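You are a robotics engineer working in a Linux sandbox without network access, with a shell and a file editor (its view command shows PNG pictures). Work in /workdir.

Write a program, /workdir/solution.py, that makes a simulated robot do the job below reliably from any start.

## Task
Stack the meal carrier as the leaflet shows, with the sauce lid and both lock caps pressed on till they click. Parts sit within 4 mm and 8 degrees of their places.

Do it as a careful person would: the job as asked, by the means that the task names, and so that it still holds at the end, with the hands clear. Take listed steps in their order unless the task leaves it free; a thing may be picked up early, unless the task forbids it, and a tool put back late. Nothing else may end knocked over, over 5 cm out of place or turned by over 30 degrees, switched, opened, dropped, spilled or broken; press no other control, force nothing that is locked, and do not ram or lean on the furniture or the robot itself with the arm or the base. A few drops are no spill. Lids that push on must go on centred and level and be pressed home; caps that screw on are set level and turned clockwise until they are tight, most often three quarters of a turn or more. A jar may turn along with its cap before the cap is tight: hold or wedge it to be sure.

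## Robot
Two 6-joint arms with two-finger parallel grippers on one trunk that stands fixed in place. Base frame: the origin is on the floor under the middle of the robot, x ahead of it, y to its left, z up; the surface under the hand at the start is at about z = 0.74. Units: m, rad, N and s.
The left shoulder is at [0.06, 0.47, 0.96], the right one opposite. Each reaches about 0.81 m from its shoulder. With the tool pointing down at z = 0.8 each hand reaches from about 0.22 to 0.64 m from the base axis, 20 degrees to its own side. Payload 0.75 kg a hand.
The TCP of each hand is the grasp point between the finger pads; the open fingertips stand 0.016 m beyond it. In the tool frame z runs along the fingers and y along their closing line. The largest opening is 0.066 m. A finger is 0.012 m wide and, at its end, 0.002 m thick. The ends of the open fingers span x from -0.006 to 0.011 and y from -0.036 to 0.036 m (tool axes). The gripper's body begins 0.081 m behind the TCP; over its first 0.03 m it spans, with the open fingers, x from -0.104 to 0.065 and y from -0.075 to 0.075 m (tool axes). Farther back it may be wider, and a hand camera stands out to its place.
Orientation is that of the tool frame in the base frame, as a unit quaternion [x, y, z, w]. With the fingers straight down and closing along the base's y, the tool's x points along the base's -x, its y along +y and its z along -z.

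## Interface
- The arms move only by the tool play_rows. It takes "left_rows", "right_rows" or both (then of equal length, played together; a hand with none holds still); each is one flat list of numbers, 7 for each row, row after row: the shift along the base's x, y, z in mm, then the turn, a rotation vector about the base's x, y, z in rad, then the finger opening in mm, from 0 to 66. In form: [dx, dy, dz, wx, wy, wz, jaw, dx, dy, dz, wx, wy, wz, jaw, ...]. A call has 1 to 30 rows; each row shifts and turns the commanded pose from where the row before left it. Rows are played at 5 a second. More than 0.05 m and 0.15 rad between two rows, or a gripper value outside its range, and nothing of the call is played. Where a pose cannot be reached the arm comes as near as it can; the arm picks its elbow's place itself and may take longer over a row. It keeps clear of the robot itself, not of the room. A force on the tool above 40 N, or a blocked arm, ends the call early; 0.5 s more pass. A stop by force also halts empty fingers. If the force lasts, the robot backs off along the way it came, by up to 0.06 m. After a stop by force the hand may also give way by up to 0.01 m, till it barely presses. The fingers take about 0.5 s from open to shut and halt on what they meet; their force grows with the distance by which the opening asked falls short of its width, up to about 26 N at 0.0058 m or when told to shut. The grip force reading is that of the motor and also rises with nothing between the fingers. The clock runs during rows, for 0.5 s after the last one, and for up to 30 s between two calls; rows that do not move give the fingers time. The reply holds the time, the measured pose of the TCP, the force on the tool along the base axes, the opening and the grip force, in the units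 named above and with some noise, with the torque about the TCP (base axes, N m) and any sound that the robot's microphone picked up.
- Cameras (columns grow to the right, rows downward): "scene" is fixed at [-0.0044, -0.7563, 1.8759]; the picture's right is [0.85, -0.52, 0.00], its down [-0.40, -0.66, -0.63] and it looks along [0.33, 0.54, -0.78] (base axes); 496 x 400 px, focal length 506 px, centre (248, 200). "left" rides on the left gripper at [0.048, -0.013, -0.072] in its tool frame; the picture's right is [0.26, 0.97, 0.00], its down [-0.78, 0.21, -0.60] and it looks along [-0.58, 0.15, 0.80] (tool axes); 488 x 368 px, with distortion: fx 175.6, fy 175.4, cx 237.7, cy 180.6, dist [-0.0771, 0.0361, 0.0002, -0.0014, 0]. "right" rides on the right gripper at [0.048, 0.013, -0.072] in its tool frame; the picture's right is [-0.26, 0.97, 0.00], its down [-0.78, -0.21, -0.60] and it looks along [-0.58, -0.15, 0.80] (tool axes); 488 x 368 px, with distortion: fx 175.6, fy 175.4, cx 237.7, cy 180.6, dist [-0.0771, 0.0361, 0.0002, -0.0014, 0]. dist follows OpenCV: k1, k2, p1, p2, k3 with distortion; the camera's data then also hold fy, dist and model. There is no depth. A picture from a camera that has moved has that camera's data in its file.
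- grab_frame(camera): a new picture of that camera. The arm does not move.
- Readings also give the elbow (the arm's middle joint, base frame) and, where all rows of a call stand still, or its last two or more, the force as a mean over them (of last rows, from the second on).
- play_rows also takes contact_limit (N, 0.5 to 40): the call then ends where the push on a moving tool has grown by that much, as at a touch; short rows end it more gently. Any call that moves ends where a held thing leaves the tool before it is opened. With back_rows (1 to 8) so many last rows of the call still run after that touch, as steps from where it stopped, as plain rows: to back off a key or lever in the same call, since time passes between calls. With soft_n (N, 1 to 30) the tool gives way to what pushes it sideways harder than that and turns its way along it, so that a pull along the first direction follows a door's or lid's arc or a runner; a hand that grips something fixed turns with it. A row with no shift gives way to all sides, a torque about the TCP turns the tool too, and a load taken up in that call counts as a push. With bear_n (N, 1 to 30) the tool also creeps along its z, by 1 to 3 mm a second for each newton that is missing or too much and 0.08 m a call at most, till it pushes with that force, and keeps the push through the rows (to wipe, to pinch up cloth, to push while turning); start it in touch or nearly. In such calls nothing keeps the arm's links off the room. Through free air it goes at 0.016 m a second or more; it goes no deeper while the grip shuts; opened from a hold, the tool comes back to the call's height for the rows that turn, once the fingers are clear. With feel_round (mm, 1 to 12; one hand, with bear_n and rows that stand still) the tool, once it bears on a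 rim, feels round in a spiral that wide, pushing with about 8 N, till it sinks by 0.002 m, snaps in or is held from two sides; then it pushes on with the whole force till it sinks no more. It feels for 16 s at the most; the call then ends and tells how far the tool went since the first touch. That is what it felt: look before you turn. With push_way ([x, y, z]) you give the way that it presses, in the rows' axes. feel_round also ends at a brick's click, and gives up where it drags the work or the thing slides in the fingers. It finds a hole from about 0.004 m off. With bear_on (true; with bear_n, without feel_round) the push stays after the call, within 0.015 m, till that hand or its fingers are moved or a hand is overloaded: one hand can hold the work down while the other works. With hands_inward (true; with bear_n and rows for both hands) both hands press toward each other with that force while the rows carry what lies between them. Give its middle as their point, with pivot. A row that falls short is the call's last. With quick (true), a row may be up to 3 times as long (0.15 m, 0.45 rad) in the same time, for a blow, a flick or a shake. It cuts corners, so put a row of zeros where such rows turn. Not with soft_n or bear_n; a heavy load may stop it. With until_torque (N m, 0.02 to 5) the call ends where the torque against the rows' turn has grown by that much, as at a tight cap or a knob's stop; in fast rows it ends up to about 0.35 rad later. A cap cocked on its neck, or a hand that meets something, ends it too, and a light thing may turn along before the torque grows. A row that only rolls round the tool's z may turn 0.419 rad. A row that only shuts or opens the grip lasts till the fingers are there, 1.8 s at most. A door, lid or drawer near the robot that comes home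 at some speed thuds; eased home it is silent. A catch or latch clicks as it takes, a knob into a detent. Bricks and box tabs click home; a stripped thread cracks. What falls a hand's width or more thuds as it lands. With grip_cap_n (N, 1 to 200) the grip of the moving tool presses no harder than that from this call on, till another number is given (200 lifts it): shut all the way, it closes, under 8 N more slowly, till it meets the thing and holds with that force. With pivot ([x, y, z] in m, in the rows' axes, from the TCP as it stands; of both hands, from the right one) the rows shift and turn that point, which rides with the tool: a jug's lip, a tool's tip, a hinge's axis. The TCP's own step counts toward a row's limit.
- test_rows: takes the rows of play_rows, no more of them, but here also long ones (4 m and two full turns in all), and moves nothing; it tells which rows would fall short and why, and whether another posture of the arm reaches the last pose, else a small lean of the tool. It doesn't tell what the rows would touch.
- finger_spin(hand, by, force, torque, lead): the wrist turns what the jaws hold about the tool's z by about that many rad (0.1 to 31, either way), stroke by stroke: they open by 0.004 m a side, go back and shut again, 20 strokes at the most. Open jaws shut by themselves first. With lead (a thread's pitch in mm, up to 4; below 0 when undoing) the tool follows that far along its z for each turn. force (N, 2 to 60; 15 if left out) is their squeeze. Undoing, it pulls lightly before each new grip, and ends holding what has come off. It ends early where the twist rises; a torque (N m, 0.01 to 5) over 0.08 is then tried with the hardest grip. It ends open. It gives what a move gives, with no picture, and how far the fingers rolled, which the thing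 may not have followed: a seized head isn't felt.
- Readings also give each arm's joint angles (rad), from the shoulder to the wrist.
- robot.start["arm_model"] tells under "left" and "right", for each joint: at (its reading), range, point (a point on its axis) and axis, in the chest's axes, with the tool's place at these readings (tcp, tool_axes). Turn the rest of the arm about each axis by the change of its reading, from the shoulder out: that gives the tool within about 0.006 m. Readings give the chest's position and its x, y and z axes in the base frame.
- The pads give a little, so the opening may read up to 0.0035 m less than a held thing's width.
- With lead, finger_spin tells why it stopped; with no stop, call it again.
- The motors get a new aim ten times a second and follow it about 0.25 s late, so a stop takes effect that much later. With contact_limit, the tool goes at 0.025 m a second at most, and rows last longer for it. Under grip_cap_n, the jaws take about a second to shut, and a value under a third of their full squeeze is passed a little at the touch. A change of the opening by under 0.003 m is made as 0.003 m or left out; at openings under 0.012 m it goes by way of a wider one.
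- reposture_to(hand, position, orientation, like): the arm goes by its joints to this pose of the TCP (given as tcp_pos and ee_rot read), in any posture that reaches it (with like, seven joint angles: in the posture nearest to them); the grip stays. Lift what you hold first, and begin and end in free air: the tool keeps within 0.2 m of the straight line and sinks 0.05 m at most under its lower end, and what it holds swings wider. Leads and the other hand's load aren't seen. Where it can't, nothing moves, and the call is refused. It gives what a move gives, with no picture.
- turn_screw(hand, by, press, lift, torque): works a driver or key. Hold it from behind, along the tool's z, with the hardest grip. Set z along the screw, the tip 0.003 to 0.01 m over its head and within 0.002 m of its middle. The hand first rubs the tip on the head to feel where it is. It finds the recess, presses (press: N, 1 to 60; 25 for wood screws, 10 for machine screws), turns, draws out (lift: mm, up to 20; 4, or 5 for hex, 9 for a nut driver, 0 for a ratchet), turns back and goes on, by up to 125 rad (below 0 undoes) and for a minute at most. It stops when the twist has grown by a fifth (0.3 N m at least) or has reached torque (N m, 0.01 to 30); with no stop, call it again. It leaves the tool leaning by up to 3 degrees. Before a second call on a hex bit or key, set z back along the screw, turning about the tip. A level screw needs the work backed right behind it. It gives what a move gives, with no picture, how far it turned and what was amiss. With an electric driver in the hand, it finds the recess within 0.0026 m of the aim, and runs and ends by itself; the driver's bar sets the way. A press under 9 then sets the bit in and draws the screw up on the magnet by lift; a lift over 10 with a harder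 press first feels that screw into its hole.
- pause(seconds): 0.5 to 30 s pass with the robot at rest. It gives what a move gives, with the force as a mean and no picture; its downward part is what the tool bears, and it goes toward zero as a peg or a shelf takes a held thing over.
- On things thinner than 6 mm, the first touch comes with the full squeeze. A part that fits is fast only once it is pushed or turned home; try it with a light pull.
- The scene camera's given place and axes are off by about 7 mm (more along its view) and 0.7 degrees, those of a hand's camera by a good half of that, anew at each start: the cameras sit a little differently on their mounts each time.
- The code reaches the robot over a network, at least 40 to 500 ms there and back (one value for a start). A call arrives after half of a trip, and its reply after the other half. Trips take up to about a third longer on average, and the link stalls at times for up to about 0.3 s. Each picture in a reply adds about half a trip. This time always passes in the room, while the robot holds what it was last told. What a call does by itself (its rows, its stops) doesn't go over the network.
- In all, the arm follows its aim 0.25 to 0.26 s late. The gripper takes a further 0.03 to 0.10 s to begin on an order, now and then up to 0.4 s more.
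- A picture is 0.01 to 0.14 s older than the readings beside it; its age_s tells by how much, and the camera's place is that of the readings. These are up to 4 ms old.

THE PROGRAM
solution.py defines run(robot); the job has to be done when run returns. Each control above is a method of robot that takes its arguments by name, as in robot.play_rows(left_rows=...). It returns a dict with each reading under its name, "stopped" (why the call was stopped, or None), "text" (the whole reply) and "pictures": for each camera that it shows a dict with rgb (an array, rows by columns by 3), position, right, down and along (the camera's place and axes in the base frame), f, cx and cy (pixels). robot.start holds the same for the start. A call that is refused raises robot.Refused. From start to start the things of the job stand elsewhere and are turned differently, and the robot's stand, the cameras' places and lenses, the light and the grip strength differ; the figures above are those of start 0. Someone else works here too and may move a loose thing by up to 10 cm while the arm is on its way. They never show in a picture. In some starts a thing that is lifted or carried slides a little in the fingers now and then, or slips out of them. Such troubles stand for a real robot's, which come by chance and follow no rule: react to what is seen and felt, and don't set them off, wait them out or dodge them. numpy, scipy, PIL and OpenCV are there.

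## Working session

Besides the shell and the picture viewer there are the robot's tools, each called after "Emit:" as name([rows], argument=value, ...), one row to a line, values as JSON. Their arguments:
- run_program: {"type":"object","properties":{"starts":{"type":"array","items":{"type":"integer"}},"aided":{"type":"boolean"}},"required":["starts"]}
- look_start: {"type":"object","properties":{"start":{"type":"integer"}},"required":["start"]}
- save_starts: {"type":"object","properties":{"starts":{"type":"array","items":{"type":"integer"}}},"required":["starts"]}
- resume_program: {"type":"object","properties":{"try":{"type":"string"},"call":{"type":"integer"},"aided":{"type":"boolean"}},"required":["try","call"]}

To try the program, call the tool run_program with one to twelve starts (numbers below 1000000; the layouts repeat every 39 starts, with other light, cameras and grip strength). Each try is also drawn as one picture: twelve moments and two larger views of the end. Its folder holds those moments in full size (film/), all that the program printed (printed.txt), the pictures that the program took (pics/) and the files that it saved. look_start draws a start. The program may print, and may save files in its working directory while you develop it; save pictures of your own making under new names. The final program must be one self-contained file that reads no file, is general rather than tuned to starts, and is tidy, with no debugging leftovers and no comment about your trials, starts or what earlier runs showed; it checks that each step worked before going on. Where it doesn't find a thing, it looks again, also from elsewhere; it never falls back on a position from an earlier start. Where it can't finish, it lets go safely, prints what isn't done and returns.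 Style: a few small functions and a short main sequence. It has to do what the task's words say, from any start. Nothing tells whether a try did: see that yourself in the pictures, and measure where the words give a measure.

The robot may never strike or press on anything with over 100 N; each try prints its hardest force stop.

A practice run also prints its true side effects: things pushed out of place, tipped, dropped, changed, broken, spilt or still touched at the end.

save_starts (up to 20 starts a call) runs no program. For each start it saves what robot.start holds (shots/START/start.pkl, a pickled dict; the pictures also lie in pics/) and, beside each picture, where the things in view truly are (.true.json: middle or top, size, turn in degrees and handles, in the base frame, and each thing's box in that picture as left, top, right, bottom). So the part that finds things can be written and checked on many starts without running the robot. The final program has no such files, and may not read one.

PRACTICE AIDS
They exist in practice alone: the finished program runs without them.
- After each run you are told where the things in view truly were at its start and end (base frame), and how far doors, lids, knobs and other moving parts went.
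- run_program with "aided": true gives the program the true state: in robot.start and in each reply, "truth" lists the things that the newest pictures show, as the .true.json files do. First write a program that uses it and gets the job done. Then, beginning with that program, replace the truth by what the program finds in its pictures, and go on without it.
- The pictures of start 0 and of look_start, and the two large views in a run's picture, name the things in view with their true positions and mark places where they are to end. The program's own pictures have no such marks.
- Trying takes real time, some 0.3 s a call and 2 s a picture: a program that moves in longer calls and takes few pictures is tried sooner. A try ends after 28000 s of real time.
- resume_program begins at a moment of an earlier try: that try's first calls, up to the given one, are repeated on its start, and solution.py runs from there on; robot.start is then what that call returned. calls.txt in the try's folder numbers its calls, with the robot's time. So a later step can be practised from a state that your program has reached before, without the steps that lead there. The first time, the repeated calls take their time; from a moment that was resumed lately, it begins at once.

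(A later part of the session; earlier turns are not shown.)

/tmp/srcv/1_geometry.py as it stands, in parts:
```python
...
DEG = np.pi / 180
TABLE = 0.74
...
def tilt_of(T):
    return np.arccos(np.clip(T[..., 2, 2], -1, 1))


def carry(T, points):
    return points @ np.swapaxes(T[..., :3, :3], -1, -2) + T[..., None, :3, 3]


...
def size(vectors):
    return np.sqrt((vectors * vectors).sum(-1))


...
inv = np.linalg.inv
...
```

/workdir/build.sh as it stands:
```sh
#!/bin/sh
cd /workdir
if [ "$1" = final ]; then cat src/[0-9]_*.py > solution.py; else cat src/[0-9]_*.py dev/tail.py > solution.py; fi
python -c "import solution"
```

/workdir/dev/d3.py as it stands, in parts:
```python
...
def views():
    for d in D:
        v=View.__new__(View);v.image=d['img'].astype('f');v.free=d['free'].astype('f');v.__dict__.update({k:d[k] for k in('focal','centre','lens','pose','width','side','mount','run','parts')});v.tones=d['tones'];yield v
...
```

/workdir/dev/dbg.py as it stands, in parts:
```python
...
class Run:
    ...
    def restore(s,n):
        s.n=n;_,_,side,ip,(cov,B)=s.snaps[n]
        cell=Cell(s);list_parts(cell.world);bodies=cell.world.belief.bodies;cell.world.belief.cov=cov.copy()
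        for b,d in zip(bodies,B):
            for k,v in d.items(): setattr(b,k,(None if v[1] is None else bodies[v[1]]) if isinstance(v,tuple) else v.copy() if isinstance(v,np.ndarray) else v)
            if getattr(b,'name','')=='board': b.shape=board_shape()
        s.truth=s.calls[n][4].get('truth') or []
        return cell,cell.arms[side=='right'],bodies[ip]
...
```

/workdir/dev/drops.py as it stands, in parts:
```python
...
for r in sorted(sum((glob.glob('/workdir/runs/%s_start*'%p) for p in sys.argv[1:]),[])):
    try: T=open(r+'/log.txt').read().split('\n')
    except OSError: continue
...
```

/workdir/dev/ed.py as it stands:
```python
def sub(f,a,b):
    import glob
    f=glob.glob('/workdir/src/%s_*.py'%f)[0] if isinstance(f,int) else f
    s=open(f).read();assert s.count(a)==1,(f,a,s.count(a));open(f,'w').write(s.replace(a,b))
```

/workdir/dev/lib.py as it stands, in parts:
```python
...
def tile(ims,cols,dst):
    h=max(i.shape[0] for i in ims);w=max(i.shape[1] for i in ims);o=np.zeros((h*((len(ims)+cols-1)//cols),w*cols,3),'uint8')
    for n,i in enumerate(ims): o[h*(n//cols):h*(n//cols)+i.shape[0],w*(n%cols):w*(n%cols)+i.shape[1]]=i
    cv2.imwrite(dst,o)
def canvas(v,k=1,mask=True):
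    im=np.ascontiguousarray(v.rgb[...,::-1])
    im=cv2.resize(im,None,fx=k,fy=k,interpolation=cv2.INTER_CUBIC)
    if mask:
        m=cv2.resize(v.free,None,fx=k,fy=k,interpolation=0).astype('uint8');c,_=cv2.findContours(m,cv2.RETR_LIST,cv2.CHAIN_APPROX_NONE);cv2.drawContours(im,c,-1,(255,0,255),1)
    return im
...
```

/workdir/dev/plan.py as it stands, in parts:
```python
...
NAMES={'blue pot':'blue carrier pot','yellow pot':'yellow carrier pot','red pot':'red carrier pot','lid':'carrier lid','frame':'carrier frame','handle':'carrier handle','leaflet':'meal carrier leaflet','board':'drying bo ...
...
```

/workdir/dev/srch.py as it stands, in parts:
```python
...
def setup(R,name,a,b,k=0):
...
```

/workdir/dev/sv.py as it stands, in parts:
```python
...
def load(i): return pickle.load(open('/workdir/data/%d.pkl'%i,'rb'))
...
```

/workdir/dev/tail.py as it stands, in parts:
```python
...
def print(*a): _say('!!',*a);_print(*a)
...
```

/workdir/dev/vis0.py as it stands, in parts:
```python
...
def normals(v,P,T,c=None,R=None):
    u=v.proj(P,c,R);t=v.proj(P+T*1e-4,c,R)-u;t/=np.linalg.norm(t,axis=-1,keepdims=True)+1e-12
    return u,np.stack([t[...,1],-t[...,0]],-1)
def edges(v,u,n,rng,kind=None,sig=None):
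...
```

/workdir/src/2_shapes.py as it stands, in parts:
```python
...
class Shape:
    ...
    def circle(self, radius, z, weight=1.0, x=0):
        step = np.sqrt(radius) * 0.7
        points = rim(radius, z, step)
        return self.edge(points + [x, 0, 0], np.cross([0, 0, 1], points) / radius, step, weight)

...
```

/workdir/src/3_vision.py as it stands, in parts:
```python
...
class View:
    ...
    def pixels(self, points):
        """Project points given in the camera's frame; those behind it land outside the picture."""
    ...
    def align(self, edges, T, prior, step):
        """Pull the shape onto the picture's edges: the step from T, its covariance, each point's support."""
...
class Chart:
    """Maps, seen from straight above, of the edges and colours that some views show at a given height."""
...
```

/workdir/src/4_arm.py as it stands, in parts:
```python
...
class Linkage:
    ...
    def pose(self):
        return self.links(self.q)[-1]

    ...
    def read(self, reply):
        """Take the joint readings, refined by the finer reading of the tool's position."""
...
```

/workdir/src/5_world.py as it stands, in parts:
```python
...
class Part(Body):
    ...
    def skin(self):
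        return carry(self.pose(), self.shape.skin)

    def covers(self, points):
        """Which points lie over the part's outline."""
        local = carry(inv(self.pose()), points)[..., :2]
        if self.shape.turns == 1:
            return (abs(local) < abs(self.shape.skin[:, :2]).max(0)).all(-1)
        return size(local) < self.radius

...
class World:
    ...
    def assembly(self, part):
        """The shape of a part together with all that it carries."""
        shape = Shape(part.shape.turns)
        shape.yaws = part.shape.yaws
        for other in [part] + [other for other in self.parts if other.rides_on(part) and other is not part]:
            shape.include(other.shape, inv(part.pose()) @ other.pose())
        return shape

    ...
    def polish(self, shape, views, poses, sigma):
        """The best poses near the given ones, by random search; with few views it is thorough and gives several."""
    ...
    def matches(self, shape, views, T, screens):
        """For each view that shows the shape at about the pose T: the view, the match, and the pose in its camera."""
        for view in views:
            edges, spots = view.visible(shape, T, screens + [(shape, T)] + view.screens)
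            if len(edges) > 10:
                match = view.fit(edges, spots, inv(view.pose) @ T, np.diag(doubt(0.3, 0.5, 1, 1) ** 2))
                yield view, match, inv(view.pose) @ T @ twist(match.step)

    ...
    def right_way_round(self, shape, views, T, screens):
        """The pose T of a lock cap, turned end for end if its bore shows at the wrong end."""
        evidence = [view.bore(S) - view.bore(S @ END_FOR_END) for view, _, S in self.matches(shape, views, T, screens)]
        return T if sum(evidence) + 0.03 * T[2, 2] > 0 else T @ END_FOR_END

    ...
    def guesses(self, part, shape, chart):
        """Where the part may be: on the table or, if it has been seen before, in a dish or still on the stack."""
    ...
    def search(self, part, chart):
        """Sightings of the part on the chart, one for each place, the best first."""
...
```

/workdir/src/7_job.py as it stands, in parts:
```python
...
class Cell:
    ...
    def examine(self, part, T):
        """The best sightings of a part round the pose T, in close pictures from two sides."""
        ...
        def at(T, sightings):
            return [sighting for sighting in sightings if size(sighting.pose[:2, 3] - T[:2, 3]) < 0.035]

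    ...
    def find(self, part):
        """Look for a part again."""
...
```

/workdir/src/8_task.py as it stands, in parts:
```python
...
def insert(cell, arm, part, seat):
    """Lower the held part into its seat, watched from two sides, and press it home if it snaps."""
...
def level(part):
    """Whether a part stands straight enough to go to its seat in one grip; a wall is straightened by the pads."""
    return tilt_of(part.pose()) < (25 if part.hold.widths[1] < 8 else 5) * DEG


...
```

```bash
cd /workdir; python dev/srch.py 034_start235 'lock cap#1' 254 257 2>&1 | cut -c1-200; cp v/dbg.png v/a.png; python dev/srch.py 032_start152 'lock cap#1' 499 503 2>&1 | cut -c1-200; cp v/dbg.png v/b.png; python -c "
import cv2,numpy as np
a=cv2.imread('v/a.png');b=cv2.imread('v/b.png');print(a.shape,b.shape);cv2.imwrite('v/c.png',np.vstack([a,b]))"
```

```text
last [ 0.3124 -0.2605  0.7431] None [([0.557, -0.272, 0.759], 0, -56.0), ([0.316, -0.258, 0.75], 0, 144.0)]
7.8 s
0.40 x1.00 [ 315. -264.  740.] tilt 0 [0. 0. 1.]
0.40 x1.00 [ 315. -264.  740.] tilt 0 [0. 0. 1.]
0.39 x1.00 [ 315. -264.  740.] tilt 0 [0. 0. 1.]
0.40 x0.95 [ 227. -247.  750.] tilt 90 [-0.9  -0.45  0.  ]
0.39 x0.95 [ 222. -238.  750.] tilt 90 [-0.87 -0.5   0.  ]
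0.29 x0.95 [ 326. -267.  750.] tilt 90 [-0.95  0.3  -0.  ]
last [0.2329 0.0891 0.7497] None [([0.243, 0.032, 0.935], 0, 174.0), ([0.527, -0.452, 0.749], 89, -179.0)]
6.4 s
0.62 x0.95 [246. 130. 750.] tilt 90 [-0.72  0.7   0.  ]
0.62 x0.95 [243. 127. 750.] tilt 90 [-0.72  0.69  0.  ]
0.58 x0.95 [241. 125. 750.] tilt 90 [-0.72  0.7   0.  ]
0.56 x0.95 [237. 120. 750.] tilt 90 [-0.73  0.68  0.  ]
0.55 x0.95 [232. 115. 750.] tilt 90 [-0.73  0.68  0.  ]
0.55 x0.95 [229. 112. 750.] tilt 90 [-0.73  0.68  0.  ]
(600, 1600, 3) (600, 1600, 3)
```

View /workdir/v/c.png

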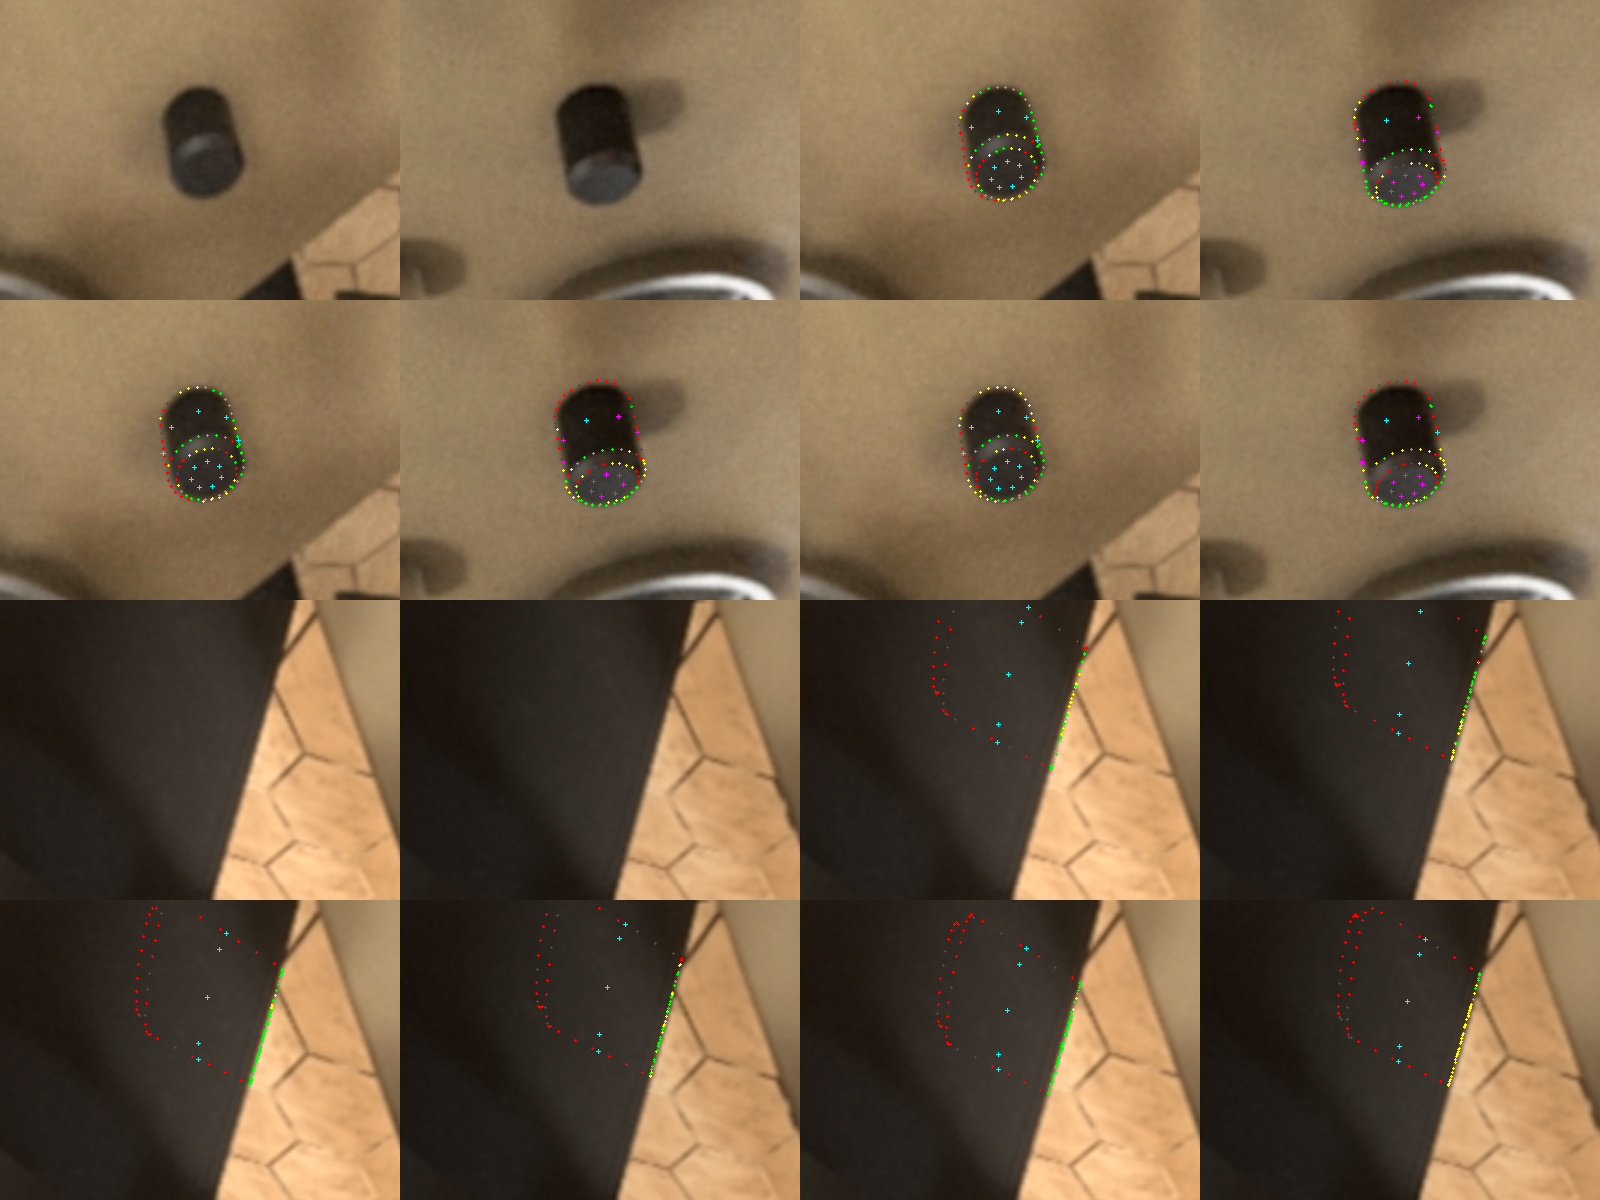

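```bash
cd /workdir; cat dev/crop.py | head -20; ls runs/032_start152/pics | tail -8; grep -n -E '^ *(499|500|501|502|503)\b' runs/032_start152/calls.txt | cut -c1-100; python dev/dbg.py 032_start152:501,503 2>&1 | tail -3
```

```text
"""enlarged raw crops round the looked-at part: RUN:call,call"""
from dbg import *
ims=[]
for a in sys.argv[1:]:
    r,ns=a.split(':');R=Run(r)
    for n in ns.split(','):
        raw,im=redo(R,int(n),k=int(os.environ.get("K",6)),size_=(380,380))
        cv2.putText(raw,'%s %s'%(r[9:],n),(4,14),0,.5,(255,255,255),1)
        ims+=[raw]
tile(ims,4,'/workdir/v/dbg.png')
644_right.json
644_right.png
645_left.json
645_left.png
651_right.json
651_right.png
652_left.json
652_left.png
499:499 858.0 s play_rows
500:500 863.5 s play_rows
501:501 863.6 s grab_frame
502:502 865.2 s play_rows
503:503 865.4 s grab_frame
    s.n=n;_,_,side,ip,(cov,B)=s.snaps[n]
                              ~~~~~~~^^^
KeyError: 501
```

```bash
cd /workdir; cat > /tmp/s3.py <<'E'
import sys; sys.path.insert(0,'/workdir/dev')
from srch import *
ims=[]
for a in sys.argv[1:]:
    r,nm,x,y=a.split(':')
    R=Run(r);name,_,k=nm.partition('#');cell,part,views=setup(R,name,int(x),int(y),int(k or 0))
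    last=part.pose()[:2,3]
    s=cell.world.search(part,Chart(views,last-.19,last+.19))
    for v in views:
        print(v.pose[:3,3].round(3))
        im=canvas(v,1,False)
        for i,t in enumerate(s[:3]):
            for p in v.pixels(carry(inv(v.pose)@t.pose,part.shape.edges[:,:3])): cv2.circle(im,(int(p[0]),int(p[1])),1,[(0,0,255),(0,255,0),(255,0,0)][i],-1)
        ims.append(im)
    print([(round(t.rating,2),t.pose[:3,3].round(3),round(tilt_of(t.pose)/DEG)) for t in s[:3]])
tile(ims,2,'/workdir/v/dbg.png')
E
python /tmp/s3.py '032_start152:lock cap#1:499:503' '034_start235:lock cap#1:254:257' '034_start240:lock cap#1:176:179'
```

```text
[0.304 0.191 0.839]
[0.304 0.19  0.842]
[(np.float64(0.61), array([0.247, 0.131, 0.75 ]), 90)]
[ 0.389 -0.322  0.873]
[ 0.296 -0.376  0.844]
[(np.float64(0.48), array([ 0.224, -0.242,  0.75 ]), 90), (np.float64(0.4), array([ 0.315, -0.264,  0.74 ]), 0), (np.float64(0.2), array([ 0.333, -0.155,  0.743]), 0)]
[ 0.441 -0.472  0.865]
[ 0.365 -0.301  0.842]
[(np.float64(0.58), array([ 0.424, -0.269,  0.75 ]), 90), (np.float64(0.35), array([ 0.33 , -0.39 ,  0.752]), 90), (np.float64(0.2), array([ 0.327, -0.249,  0.753]), 48)]
```

View /workdir/v/dbg.png

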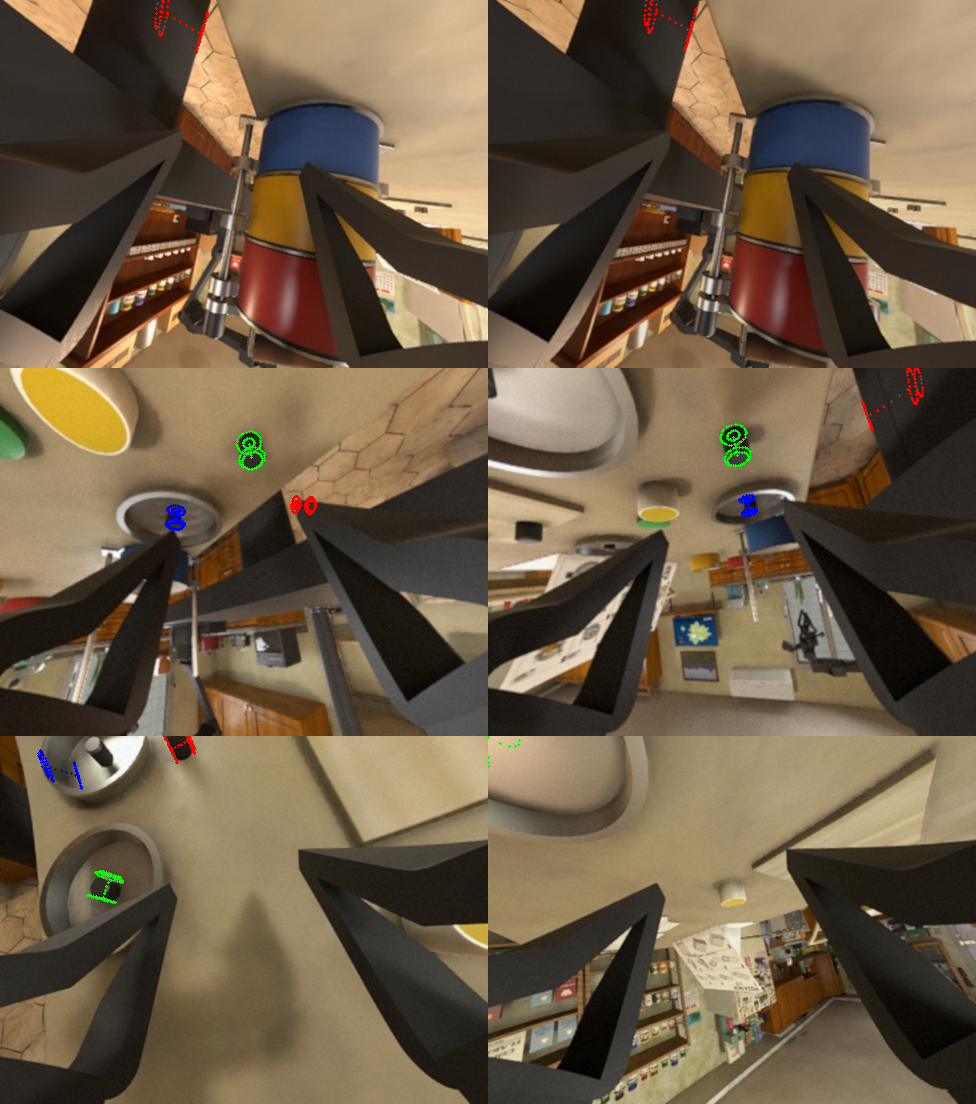

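```bash
cd /workdir; cat > /tmp/s4.py <<'E'
import sys; sys.path.insert(0,'/workdir/dev')
from srch import *
def back(v,px):
    r=cv2.undistortPoints(((np.array(px,float)-v.centre)/v.focal).reshape(-1,1,2),np.eye(3),v.lens)[:,0]
    d=np.c_[r,np.ones(len(r))]@v.pose[:3,:3].T;o=v.pose[:3,3]
    return o+d*((TABLE-o[2])/d[:,2:])
R=Run('032_start152');cell,part,views=setup(R,'lock cap',499,503,1)
print(back(views[0],[(208,8),(232,62),(255,115)]))
R=Run('034_start235');cell,part,views=setup(R,'lock cap',254,257,1)
print(back(views[0],[(280,123),(445,5)]),back(views[1],[(830-488,5),(822-488,115)]))
E
python /tmp/s4.py; head -30 tab3.py; ls shots | wc -l; ls shots/0 shots/0/pics
```

```text
[[0.2516 0.1361 0.74  ]
 [0.2531 0.1031 0.74  ]
 [0.2552 0.0391 0.74  ]]
[[ 0.2491 -0.2414  0.74  ]
 [ 0.24   -0.3663  0.74  ]] [[ 0.2525 -0.2773  0.74  ]
 [ 0.2346 -0.1301  0.74  ]]
from tab2 import *
for i in range(39):
    s=f'{i:2d} '
    T=truth(i)
    def D(x): c=x['centre'];return np.hypot(c[0]-.06,c[1]-.47),np.hypot(c[0]-.06,c[1]+.47)
    for n,k in (('carrier frame',None),('blue',0),('yellow',0),('red ',0),('pot divider',1),('carrier handle',None),('carrier lid',1),('sauce tub',1),('sauce lid',1),('lock cap',1)):
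        for x in T:
            if x['name'].startswith(n):
                d=D(x)
                s+=n.split()[-1][:3]+(f" {d[0]*1000:.0f}/{d[1]*1000:.0f} " if k is None else f" {d[k]*1000:.0f} ")
                if n=='pot divider': s+=f"({x['centre'][0]:.2f},{x['centre'][1]:.2f},{x['yaw']:.0f}) "
    print(s)
40
shots/0:
pics
start.pkl

shots/0/pics:
000_left.json
000_left.png
000_left.true.json
000_right.json
000_right.png
000_right.true.json
000_scene.json
000_scene.png
000_scene.true.json
```

```bash
cd /workdir; cat > /tmp/edge.py <<'E'
import json,cv2,numpy as np
ims=[]
for i in range(39):
    c=json.load(open(f'shots/{i}/pics/000_scene.json'));im=cv2.imread(f'shots/{i}/pics/000_scene.png')
    xs=np.arange(.40,.10,-.004);ys=np.arange(.8,-.8,-.004);X,Y=np.meshgrid(xs,ys,indexing='ij')
    P=np.dstack([X,Y,0*X+.74])-c['position'];d=P@c['along']
    u=(P@c['right'])/d*c['f']+c['cx'];v=(P@c['down'])/d*c['f']+c['cy']
    o=cv2.remap(im,u.astype('f4'),v.astype('f4'),1)
    for x in(.2,.25,.3): o[int((.4-x)/.004),::6]=(0,0,255)
    cv2.putText(o,str(i),(2,14),0,.5,(255,255,255),2);ims.append(o)
ims.append(ims[0]*0)
cv2.imwrite('v/dbg.png',np.vstack([np.hstack(ims[r*4:r*4+4]) for r in range(10)]))
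E
python /tmp/edge.py
```

```text
(no output)
```

View /workdir/v/dbg.png

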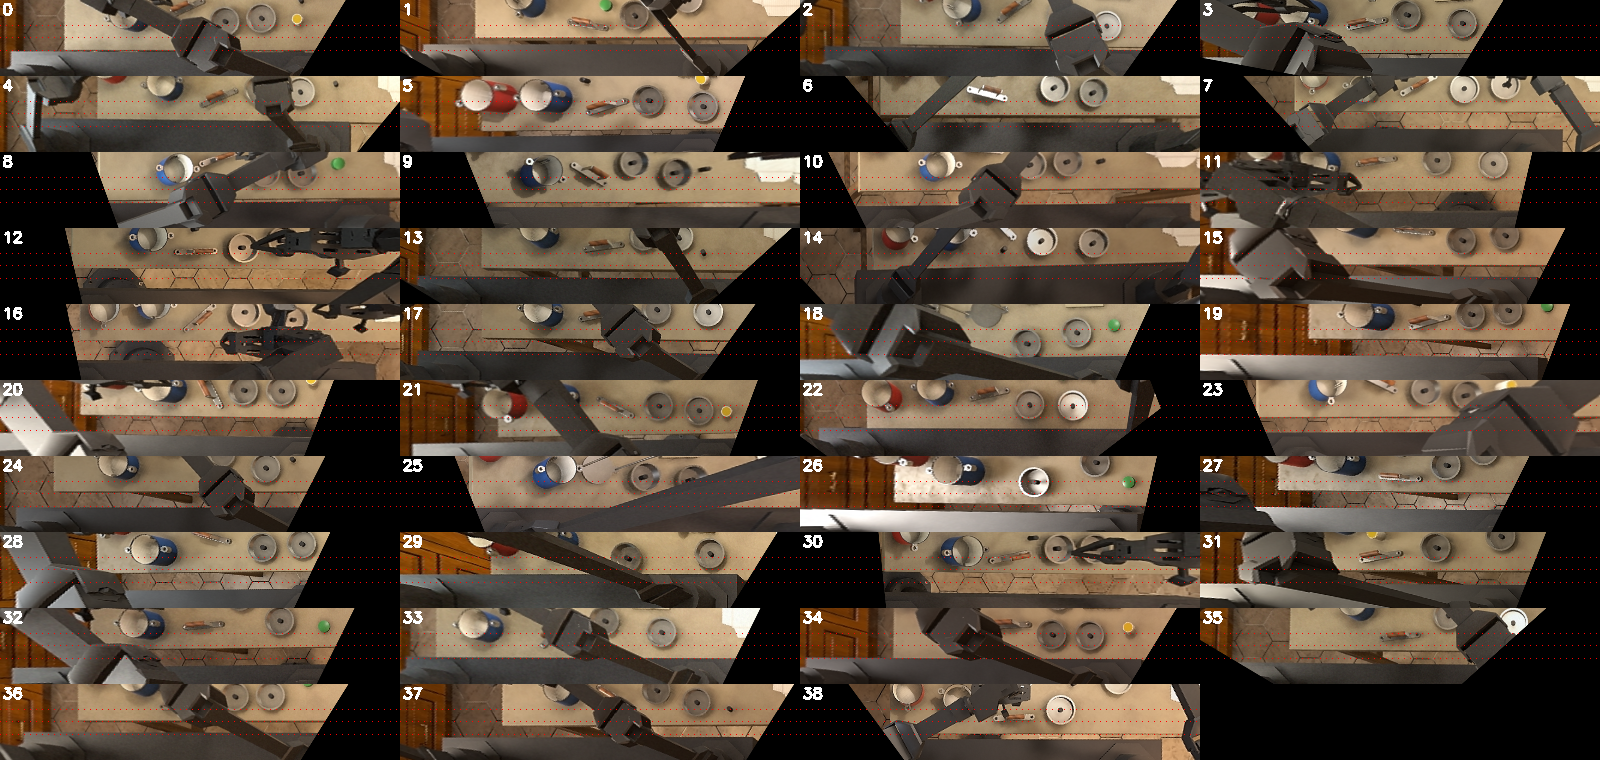

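```bash
cd /workdir; cat dev/dbg.py | head -50; cat dev/sv.py
```

```text
"""restore a logged look and redo it offline"""
from lib import *
NAMES={'blue pot':'blue carrier pot','yellow pot':'yellow carrier pot','red pot':'red carrier pot','lid':'carrier lid','frame':'carrier frame','handle':'carrier handle','leaflet':'meal carrier leaflet','board':'drying board','divider':'pot divider'}
class Run:
    def __init__(s,name):
        s.dir='/workdir/runs/'+name;s.L=pickle.load(open(s.dir+'/log.pkl','rb'))
        s.calls={e[1]:e for e in s.L if e[0]=='call'};s.snaps={e[1]:e for e in s.L if e[0]=='snap'}
        s.files=dict(zip([n for n,e in s.calls.items() if e[4].get('pictures')],[f for f in sorted(glob.glob(s.dir+'/pics/*.png'),key=lambda f:int(os.path.basename(f).split('_')[0])) if '/000_' not in f]))
        s.start=next(e[4] for e in s.L if e[0]=='call' and 'clock' in e[4])
    def picture(s,n):
        (side,p),=s.calls[n][4]['pictures'].items()
        return side,dict(p,rgb=cv2.imread(s.files[n])[...,::-1])
    def grab_frame(s,camera): return {'pictures':{camera:s.picture(s.n)[1]}}
    def restore(s,n):
        s.n=n;_,_,side,ip,(cov,B)=s.snaps[n]
        cell=Cell(s);list_parts(cell.world);bodies=cell.world.belief.bodies;cell.world.belief.cov=cov.copy()
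        for b,d in zip(bodies,B):
            for k,v in d.items(): setattr(b,k,(None if v[1] is None else bodies[v[1]]) if isinstance(v,tuple) else v.copy() if isinstance(v,np.ndarray) else v)
            if getattr(b,'name','')=='board': b.shape=board_shape()
        s.truth=s.calls[n][4].get('truth') or []
        return cell,cell.arms[side=='right'],bodies[ip]
    def err(s,p):
        c=[t for t in s.truth if t['name']==NAMES.get(p.name,p.name)]
        if not c: return None
        X=p.pose();m=carry(X,(p.shape.skin.min(0)+p.shape.skin.max(0))[None]/2)[0];t=min(c,key=lambda t:size(m-t['centre']))
        return ((m-t['centre'])/MM).round(1),round(tilt_of(X)/DEG),t['tilt']
def overlay(cell,view,parts,k=2,mask=False):
    im=canvas(view,k,mask)
    for p in parts:
        T=p.pose();e,sp=view.visible(p.shape,T,cell.world.screens()+view.screens)
        if len(e)<3: continue
        rel=inv(view.pose)@T;_,px,nr,w=view.trace(e,rel);off,cl=view.nearest_edges(px,nr,1.5);sup=cl/(1+(off/.83)**2)**2
        for P,u in zip(px,sup): cv2.circle(im,tuple(int(round(x)) for x in (P+.5)*k-.5),1,(0,255,0) if u>.5 else (0,255,255) if u>.2 else (0,0,255),-1)
        if len(sp):
            for P,u in zip(view.pixels(carry(rel,sp[:,:3])),view.colour_match(sp,rel)): cv2.drawMarker(im,tuple(int(round(x)) for x in (P+.5)*k-.5),(255,255,0) if u>.3 else (255,0,255),0,5)
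    return im
def redo(run,n,k=2,crop=True,size_=(480,360)):
    cell,arm,part=run.restore(n);view=cell.grab(arm);cell.grab=lambda a:view;q=cell.look(arm,part)
    print(run.dir[-10:],n,part.name,q,run.err(part))
    im=overlay(cell,view,[part],k);raw=canvas(view,k,False)
    if crop:
        px=view.pixels(carry(inv(view.pose),part.skin()[::10]))*k;c=((px.min(0)+px.max(0))/2);w,h=size_
        x=int(np.clip(c[0]-w/2,0,im.shape[1]-w));y=int(np.clip(c[1]-h/2,0,im.shape[0]-h));im=im[y:y+h,x:x+w];raw=raw[y:y+h,x:x+w]
    cv2.putText(im,'%s %d'%(run.dir.split('start')[1],n),(4,14),0,.5,(255,255,255),1)
    return raw,im
if __name__=='__main__':
    ims=[]
    for a in sys.argv[1:]:
        r,ns=a.split(':');R=Run(r)
        for n in ns.split(','): ims.append(redo(R,int(n))[1])
"""offline survey test on the 019 logs"""
from lib import *
NAMES={'blue pot':'blue carrier pot','yellow pot':'yellow carrier pot','red pot':'red carrier pot','lid':'carrier lid','frame':'carrier frame','handle':'carrier handle','leaflet':'meal carrier leaflet','board':'drying board','divider':'pot divider'}
def load(i): return pickle.load(open('/workdir/data/%d.pkl'%i,'rb'))
def err(p,T):
    c=[t for t in T if t['name']==NAMES.get(p.name,p.name)]
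    if not c: return 'none'
    X=p.pose();m=carry(X,(p.shape.skin.min(0)+p.shape.skin.max(0))[None]/2)[0] if p.name=='lock cap' else X[:3,3]
    t=min(c,key=lambda t:size(m[:2]-t['centre'][:2]))
    return ((m[:2]-t['centre'][:2])/MM).round().astype(int).tolist()+([round((yaw_of(X)/DEG-t['yaw']+90)%180-90)] if p.shape.turns else [])+(['tilt %d/%d'%(tilt_of(X)/DEG,t['tilt'])] if t['tilt'] or tilt_of(X)>.03 else [])
def good(p,T):
    e=err(p,T)
    return e!='none' and max(map(abs,e[:2]))<12 and not isinstance(e[-1],str) and (len(e)<3 or abs(e[2])<4)
class Rb: pass
def do(run):
    T,P=load(run);rb=Rb();rb.start=P[0][1];cell=Cell(rb);list_parts(cell.world);t0=time.time();out=[]
    def sweep(cell,arm):
        V=[]
        for e in P:
            if arm.side==e[0]:
                arm.read(e[1]);V.append(View(arm,e[2]))
        return V
    Cell.find=lambda c,p:print('MISSING',p.name);Cell.sweep=sweep;Arm.line=Arm.follow=lambda *a,**k:True
    s0=ORIG
    def search(w,p,c,*a,**k):
        r=s0(w,p,c,*a,**k);p.r=r[0][0] if r else 0;return r
    World.search=search
    cell.survey()
    print(run,' '.join('%s:%02d%s'%(p.name[:2]+p.name[-1],p.r*100,'' if good(p,T) else '!%s'%err(p,T)) for p in cell.world.parts if hasattr(p,'r')),'%.0fs'%(time.time()-t0),flush=True)
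    return cell
ORIG=World.search
if __name__=='__main__':
    R=sorted(glob.glob('/workdir/runs/019_*'))
    for i in eval(sys.argv[1]): do(i)
```

```bash
cd /workdir; cp -r src old/src_v8; cat > /tmp/e.py <<'E'
import sys; sys.path.insert(0,'/workdir/dev')
from ed import sub
sub(3,'''Match = namedtuple("Match", "step cov quality weight tint")''','''def breadth(normals, weights):
    """The sum of the weights of edge points if they face all ways alike, falling to nothing if they are parallel."""
    return 2 * np.sqrt(abs(np.linalg.det((normals.T * weights) @ normals)))


Match = namedtuple("Match", "step cov quality weight tint balanced")''')
sub(3,'''its covariance, each point's support."""''','''its covariance, and the points' support."""''')
sub(3,"        return step, posterior, support * weights, weights\n","        return step, posterior, support * weights, weights, normals\n")
sub(3,"step, posterior, support, weights = self.align(edges, T, prior, steps[i])","step, posterior, support, weights, normals = self.align(edges, T, prior, steps[i])")
sub(3,"            results.append((merit, step, posterior, support.sum() / weights.sum(), weights.sum(), tint))\n",
"""            balanced = breadth(normals, support) / (breadth(normals, weights) + 0.02 * weights.sum())
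            results.append((merit, step, posterior, support.sum() / weights.sum(), weights.sum(), tint, balanced))
""")
E
python /tmp/e.py; cat > dev/rates.py <<'E'
"""replay close searches, with several ratings: rates.py part/of"""
from srch import *
import re
jobs=[]
for r in sorted(glob.glob('/workdir/runs/02[6-9]_*')+glob.glob('/workdir/runs/03*')):
    T=open(r+'/log.txt').read().split('\n');prev=0
    for l in T:
        m=re.match(r'\s*(\d+)\s+\S+\s+search (lock cap|sauce lid|sauce tub|handle|divider)',l)
        if m and int(m[1])>70: jobs.append((os.path.basename(r),m[2],int(m[1])))
k,n=map(int,sys.argv[1].split('/'));out=[];R=None
for r,name,c in jobs[k::n]:
  try:
    if R is None or not R.dir.endswith(r): R=Run(r)
    pics=[m for m in range(c-3,c+1) if R.calls[m][4].get('pictures')]
    snap=max(m for m in R.snaps if m<pics[0])
    if len(pics)!=2 or c-snap>14: continue
    B=R.snaps[snap][4][1]
    cell,_,p=R.restore(snap);same=[q for q in cell.world.parts if q.name==name]
    kk=same.index(p) if p in same and p.parent is not cell.world.parts[7] else len(same)-1
    cell,part,views=setup(R,name,pics[0],c,kk);W=cell.world
    mid=np.mean([v.pose[:3,3]+v.pose[:3,2]*.12 for v in views],0)[:2]
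    truth=[t for m in range(max(1,c-12),min(c+12,max(R.calls))) for t in R.calls[m][4].get('truth') or [] if t['name']==NAMES.get(name,name) and m>=pics[0]]
    shape,screens=W.assembly(part),W.screens(part);chart=Chart(views,mid-.2,mid+.2);res=[]
    for poses,sigma,odds in W.guesses(part,shape,chart):
        vs=[v for v in chart.views if v.covers(poses[0])]
        for T in W.polish(shape,vs,poses,sigma) if vs else ():
            T=W.right_way_round(shape,vs,T,screens) if name=='lock cap' else T
            ms=[(m.quality,m.tint,m.weight,m.balanced) for _,m,_ in W.matches(shape,vs,T,screens)]
            m_=carry(T,(part.shape.skin.min(0)+part.shape.skin.max(0))[None]/2)[0]
            d=min([(size((m_-t['centre'])*[1,1,1.5]),abs(tilt_of(T)/DEG-t['tilt'])) for t in truth],default=(9,0))
            res.append((odds,ms,d,m_,tilt_of(T)/DEG))
    out.append((r,name,c,res));pickle.dump(out,open('/tmp/rates%d.pkl'%k,'wb'))
  except Exception as e: print(r,name,c,repr(e))
print(len(jobs),len(out))
E
(timeout 570 python dev/rates.py 0/2 > /tmp/r0.txt 2>&1 &) ; timeout 570 python dev/rates.py 1/2 > /tmp/r1.txt 2>&1; tail -n 5 /tmp/r0.txt /tmp/r1.txt
```

```text
==> /tmp/r0.txt <==
246 75

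==> /tmp/r1.txt <==
246 73
```

```bash
cd /workdir; cat > /tmp/ana.py <<'E'
import pickle,numpy as np
D=pickle.load(open('/tmp/rates0.pkl','rb'))+pickle.load(open('/tmp/rates1.pkl','rb'))
def old(ms): return sum(q*t*w for q,t,w,b in ms)/(12+sum(m[2] for m in ms))
def new(ms): return sum(b*t*w for q,t,w,b in ms)/(12+sum(m[2] for m in ms))
def mn(ms): return sum(min(q,b*1.05)*t*w for q,t,w,b in ms)/(12+sum(m[2] for m in ms))
def two(ms): return mn(ms)*(1 if len(ms)>1 else .7)
for name in('lock cap','sauce lid','sauce tub','handle','divider'):
  for f in(old,new,mn,two):
    T=[];F=[];wrong=[];cls=[]
    for r,n,c,res in D:
        if n!=name or not res: continue
        t=[o*f(ms) for o,ms,d,m,tl in res if d[0]<.013 and (d[1]<30 or name in('divider','handle'))];fa=[o*f(ms) for o,ms,d,m,tl in res if d[0]>.03]
        near=[o*f(ms) for o,ms,d,m,tl in res if d[0]<.03 and d[1]>=30 and name=='lock cap']
        if t: T.append(max(t))
        if fa: F.append(max(fa))
        if t and fa and max(fa)>max(t): wrong.append(r[-8:]+':%d'%c)
        if t and near and max(near)>max(t): cls.append(r[-8:]+':%d'%c)
    print(name,f.__name__,len(T),np.percentile(T,[0,10,50,90]).round(2),'false',np.percentile(F,[50,75,90,97,100]).round(2),'n>.3:',sum(x>.3 for x in F),'wrong',wrong,'cls',cls)
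E
python /tmp/ana.py
```

```text
lock cap old 82 [0.23 0.37 0.49 0.57] false [0.25 0.32 0.38 0.45 0.59] n>.3: 28 wrong ['start235:257', 'start243:207', 'start250:165'] cls ['start240:179', 'start243:207']
lock cap new 82 [0.21 0.36 0.47 0.56] false [0.17 0.22 0.27 0.33 0.4 ] n>.3: 5 wrong ['start250:161', 'start243:207'] cls ['start240:179']
lock cap mn 82 [0.22 0.37 0.48 0.57] false [0.18 0.23 0.28 0.34 0.42] n>.3: 7 wrong ['start250:161', 'start243:207'] cls ['start240:179']
lock cap two 82 [0.22 0.35 0.48 0.57] false [0.14 0.2  0.25 0.3  0.33] n>.3: 3 wrong ['start250:161', 'start243:207'] cls ['start240:179']
sauce lid old 6 [0.41 0.42 0.66 0.69] false [0.04 0.08 0.17 0.22 0.24] n>.3: 0 wrong [] cls []
sauce lid new 6 [0.4  0.4  0.64 0.67] false [0.03 0.05 0.15 0.21 0.24] n>.3: 0 wrong [] cls []
sauce lid mn 6 [0.41 0.41 0.66 0.69] false [0.03 0.05 0.15 0.21 0.24] n>.3: 0 wrong [] cls []
sauce lid two 6 [0.41 0.41 0.66 0.69] false [0.02 0.04 0.1  0.15 0.17] n>.3: 0 wrong [] cls []
sauce tub old 17 [0.35 0.41 0.48 0.58] false [0.09 0.18 0.19 0.22 0.23] n>.3: 0 wrong [] cls []
sauce tub new 17 [0.32 0.38 0.47 0.57] false [0.06 0.12 0.18 0.2  0.21] n>.3: 0 wrong [] cls []
sauce tub mn 17 [0.34 0.39 0.48 0.58] false [0.06 0.12 0.18 0.2  0.22] n>.3: 0 wrong [] cls []
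sauce tub two 17 [0.34 0.39 0.48 0.58] false [0.04 0.1  0.13 0.14 0.15] n>.3: 0 wrong [] cls []
handle old 17 [0.2  0.31 0.47 0.56] false [0.15 0.21 0.25 0.28 0.3 ] n>.3: 0 wrong [] cls []
handle new 17 [0.16 0.24 0.42 0.5 ] false [0.11 0.13 0.14 0.15 0.16] n>.3: 0 wrong [] cls []
handle mn 17 [0.16 0.25 0.44 0.51] false [0.11 0.13 0.15 0.16 0.17] n>.3: 0 wrong [] cls []
handle two 17 [0.16 0.25 0.44 0.51] false [0.11 0.13 0.15 0.16 0.17] n>.3: 0 wrong [] cls []
divider old 11 [0.33 0.38 0.48 0.65] false [0.4  0.45 0.49 0.57 0.61] n>.3: 11 wrong ['start103:138', 'start234:134', 'start103:142'] cls []
divider new 11 [0.27 0.32 0.44 0.64] false [0.26 0.31 0.33 0.36 0.38] n>.3: 4 wrong ['start103:138'] cls []
divider mn 11 [0.29 0.32 0.45 0.65] false [0.27 0.33 0.35 0.38 0.39] n>.3: 4 wrong ['start103:138'] cls []
divider two 11 [0.29 0.32 0.45 0.65] false [0.25 0.29 0.32 0.37 0.39] n>.3: 2 wrong ['start103:138'] cls []
```

```bash
cd /workdir; sed -i 's/^def new(ms).*/def new(ms): return sum(min(q,b*1.15)*t*w for q,t,w,b in ms)\/(12+sum(m[2] for m in ms))*(1 if len(ms)>1 else .7)/; s/^def mn(ms).*/def mn(ms): return sum(min(q,b*1.3)*t*w for q,t,w,b in ms)\/(12+sum(m[2] for m in ms))/' /tmp/ana.py; python /tmp/ana.py | grep -v sauce; python - <<'E'
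import pickle
D=pickle.load(open('/tmp/rates0.pkl','rb'))+pickle.load(open('/tmp/rates1.pkl','rb'))
for r,n,c,res in D:
    if (r[-3:],c) in(('250',161),('243',207),('103',138),('240',179)):
        print(r,c)
        for o,ms,d,m,tl in sorted(res,key=lambda x:-x[0]*sum(min(q,b*1.15)*t*w for q,t,w,b in x[1])/(12+sum(m[2] for m in x[1])))[:4]: print('  ',o,[tuple(round(float(x),2) for x in k) for k in ms],round(d[0],3),round(d[1]),m.round(3),round(tl))
E
```

```text
lock cap old 82 [0.23 0.37 0.49 0.57] false [0.25 0.32 0.38 0.45 0.59] n>.3: 28 wrong ['start235:257', 'start243:207', 'start250:165'] cls ['start240:179', 'start243:207']
lock cap new 82 [0.23 0.35 0.49 0.57] false [0.15 0.21 0.27 0.31 0.33] n>.3: 4 wrong ['start250:161', 'start243:207'] cls ['start240:179']
lock cap mn 82 [0.23 0.37 0.49 0.57] false [0.19 0.27 0.32 0.38 0.46] n>.3: 13 wrong ['start250:161', 'start243:207'] cls ['start240:179']
lock cap two 82 [0.23 0.35 0.49 0.57] false [0.16 0.23 0.29 0.32 0.33] n>.3: 7 wrong ['start250:161', 'start243:207'] cls ['start240:179']
handle old 17 [0.2  0.31 0.47 0.56] false [0.15 0.21 0.25 0.28 0.3 ] n>.3: 0 wrong [] cls []
handle new 17 [0.17 0.27 0.46 0.53] false [0.12 0.14 0.16 0.18 0.18] n>.3: 0 wrong [] cls []
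handle mn 17 [0.18 0.3  0.47 0.56] false [0.13 0.15 0.18 0.19 0.21] n>.3: 0 wrong [] cls []
handle two 17 [0.18 0.3  0.47 0.56] false [0.13 0.15 0.18 0.19 0.21] n>.3: 0 wrong [] cls []
divider old 11 [0.33 0.38 0.48 0.65] false [0.4  0.45 0.49 0.57 0.61] n>.3: 11 wrong ['start103:138', 'start234:134', 'start103:142'] cls []
divider new 11 [0.29 0.33 0.48 0.65] false [0.27 0.3  0.35 0.39 0.4 ] n>.3: 2 wrong ['start103:138'] cls []
divider mn 11 [0.29 0.33 0.48 0.65] false [0.31 0.39 0.4  0.42 0.43] n>.3: 7 wrong ['start103:138', 'start234:134'] cls []
divider two 11 [0.29 0.33 0.48 0.65] false [0.3  0.31 0.38 0.4  0.41] n>.3: 6 wrong ['start103:138', 'start234:134'] cls []
026_start103 138
   1 [(0.49, 1.0, 38.08, 0.48), (0.18, 1.0, 23.81, 0.13)] 0.176 0 [0.499 0.04  0.757] 0
   0.9 [(0.29, 1.0, 48.95, 0.27), (0.5, 1.0, 30.71, 0.48)] 0.01 4 [ 0.333 -0.005  0.763] 4
   1 [(0.55, 1.0, 21.37, 0.44), (0.26, 1.0, 27.13, 0.21)] 0.177 0 [0.503 0.002 0.757] 0
   1 [(0.42, 1.0, 35.07, 0.34), (0.27, 1.0, 23.73, 0.16)] 0.176 0 [0.499 0.041 0.757] 0
034_start240 179
   0.95 [(0.75, 1.0, 47.85, 0.56)] 0.012 90 [ 0.435 -0.268  0.75 ] 90
   0.95 [(0.65, 0.87, 40.8, 0.57)] 0.013 90 [ 0.432 -0.269  0.75 ] 90
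   1 [(0.64, 1.0, 16.84, 0.66)] 0.006 0 [ 0.433 -0.261  0.75 ] 0
   1 [(0.63, 1.0, 16.84, 0.66)] 0.006 0 [ 0.433 -0.261  0.75 ] 0
034_start250 161
   0.95 [(0.65, 0.94, 34.37, 0.59)] 0.072 90 [ 0.583 -0.331  0.759] 90
   0.95 [(0.66, 1.0, 40.58, 0.44)] 0.009 1 [ 0.6   -0.426  0.759] 90
   1 [(0.72, 0.63, 52.02, 0.66)] 0.005 0 [ 0.537 -0.392  0.76 ] 0
   0.95 [(0.62, 1.0, 28.36, 0.47)] 0.014 1 [ 0.607 -0.414  0.75 ] 90
034_start243 207
   1 [(0.74, 1.0, 6.65, 0.71), (0.34, 1.0, 20.75, 0.34)] 0.142 0 [ 0.356 -0.136  0.753] 0
   0.95 [(0.33, 1.0, 45.0, 0.32), (0.31, 1.0, 20.89, 0.31)] 0.091 90 [ 0.491 -0.135  0.752] 90
   0.95 [(0.32, 1.0, 10.78, 0.26), (0.35, 1.0, 24.7, 0.35)] 0.139 90 [ 0.36  -0.137  0.752] 90
   1 [(0.41, 1.0, 38.41, 0.43), (0.12, 0.76, 26.8, 0.12)] 0.017 0 [ 0.47  -0.231  0.76 ] 0
```

```bash
cd /workdir; cat > /tmp/e.py <<'E'
import sys; sys.path.insert(0,'/workdir/dev')
from ed import sub
sub(3,'''Match = namedtuple("Match", "step cov quality weight tint balanced")''','''# Quality is the share of the outline that is borne out; `even` is less if only edges of one direction are.
Match = namedtuple("Match", "step cov quality even weight tint")''')
sub(3,"""            balanced = breadth(normals, support) / (breadth(normals, weights) + 0.02 * weights.sum())
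            results.append((merit, step, posterior, support.sum() / weights.sum(), weights.sum(), tint, balanced))
""","""            quality = support.sum() / weights.sum()
            even = min(quality, 1.2 * breadth(normals, support) / (breadth(normals, weights) + 0.02 * weights.sum()))
            results.append((merit, Match(step, posterior, quality, even, weights.sum(), tint)))
""")
sub(3,"        return Match(*max(results, key=lambda result: result[0])[1:])","        return max(results, key=lambda result: result[0])[1]")
sub(5,'''        """The share of the shape's outline that the views bear out at the pose T."""''','''        """The share of the shape's outline that the views bear out at the pose T; one view alone counts for less."""''')
sub(5,"        return sum(m.quality * m.tint * m.weight for m in matches) / (12 + sum(m.weight for m in matches))\n",
"""        share = sum(m.even * m.tint * m.weight for m in matches) / (12 + sum(m.weight for m in matches))
        return share if len(matches) > 1 else 0.7 * share
""")
sub(7,'''        """Sightings from close by: first round the part's last place, then all over the table."""''','''        """Sightings from close by: first round the part's last place, which is favoured, then all over the table."""''')
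sub(7,"""            yield from at(part.pose(), [sighting]) or at(sighting.pose, self.examine(part, sighting.pose))
""","""            favoured = sighting._replace(rating=1.3 * sighting.rating)
            yield from at(part.pose(), [favoured]) or at(sighting.pose, self.examine(part, sighting.pose))
""")
sub(8,"""        if not level(part):
            cell.find(part)
""","""        if not level(part) or part.name == "lock cap":    # from afar, a lying cap looks much like a standing one
            cell.find(part)
""")
E
python /tmp/e.py; ./build.sh; ls data | wc -l; (timeout 570 python dev/sv.py "range(0,39,2)" > /tmp/r0.txt 2>&1 &) ; timeout 570 python dev/sv.py "range(1,39,2)" > /tmp/r1.txt 2>&1; sleep 5; cat /tmp/r0.txt /tmp/r1.txt | cut -c1-220
```

```text
42
0 let:47 blt:46 yet:50 ret:53 lid:72 lid:70 lid:69 fre:55 bod:55 hae:46 sab:52 sad:60 lop:53 lop:48 82s
2 let:53 blt:45 yet:51 ret:44 lid:65 lid:59 lid:57 fre:50 bod:50 hae:43 sab:44 sad:53 lop:42 lop:36 80s
4 let:52![5, -13, -1] blt:46 yet:48 ret:42 lid:52 lid:51 lid:51 fre:49 bod:45 hae:40 sab:22 sad:57 lop:30 lop:29 78s
6 let:46 blt:51 yet:51 ret:35 lid:65 lid:58 lid:56 fre:54 bod:60 hae:40 sab:50 sad:64 lop:49 lop:45 76s
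8 let:53 blt:44 yet:52 ret:56 lid:63 lid:60 lid:55 fre:46 bod:50 hae:43 sab:45 sad:56 lop:41 lop:35 89s
10 let:48 blt:40 yet:49 ret:51 lid:65 lid:62 lid:61 fre:53 bod:62 hae:46 sab:39 sad:63 lop:46 lop:41 85s
12 let:47 blt:50 yet:53 ret:56 lid:72 lid:69 lid:62 fre:52 bod:64 hae:48 sab:43 sad:52 lop:52 lop:47 77s
1 let:36 blt:46 yet:51 ret:53 lid:67 lid:65 lid:64 fre:54 bod:55 hae:44 sab:30 sad:65 lop:40 lop:30![1, -3, 'tilt 90/89'] 81s
3 let:56 blt:44 yet:53 ret:49 lid:64 lid:61 lid:58 fre:61 bod:54 hae:47 sab:35![0, -7, 'tilt 20/27'] sad:60 lop:26 lop:25 76s
5 let:46 blt:45 yet:46 ret:49 lid:70 lid:64 lid:62 fre:64 bod:59 hae:55 sab:36![-5, 1, 'tilt 0/18'] sad:70 lop:49 lop:35 77s
7 let:57 blt:50 yet:58 ret:53 lid:65 lid:63 lid:60 fre:60 bod:59 hae:54 sab:42 sad:69 lop:50 lop:46 78s
9 let:45 blt:43 yet:44 ret:48 lid:65 lid:62 lid:60 fre:64 bod:59 hae:53 sab:45 sad:68 lop:50 lop:43 87s
11 let:46 blt:42 yet:51 ret:44 lid:60 lid:60 lid:59 fre:52 bod:51 hae:45 sab:39 sad:40![0, -5, 'tilt 11/20'] lop:39 lop:40 87s
```

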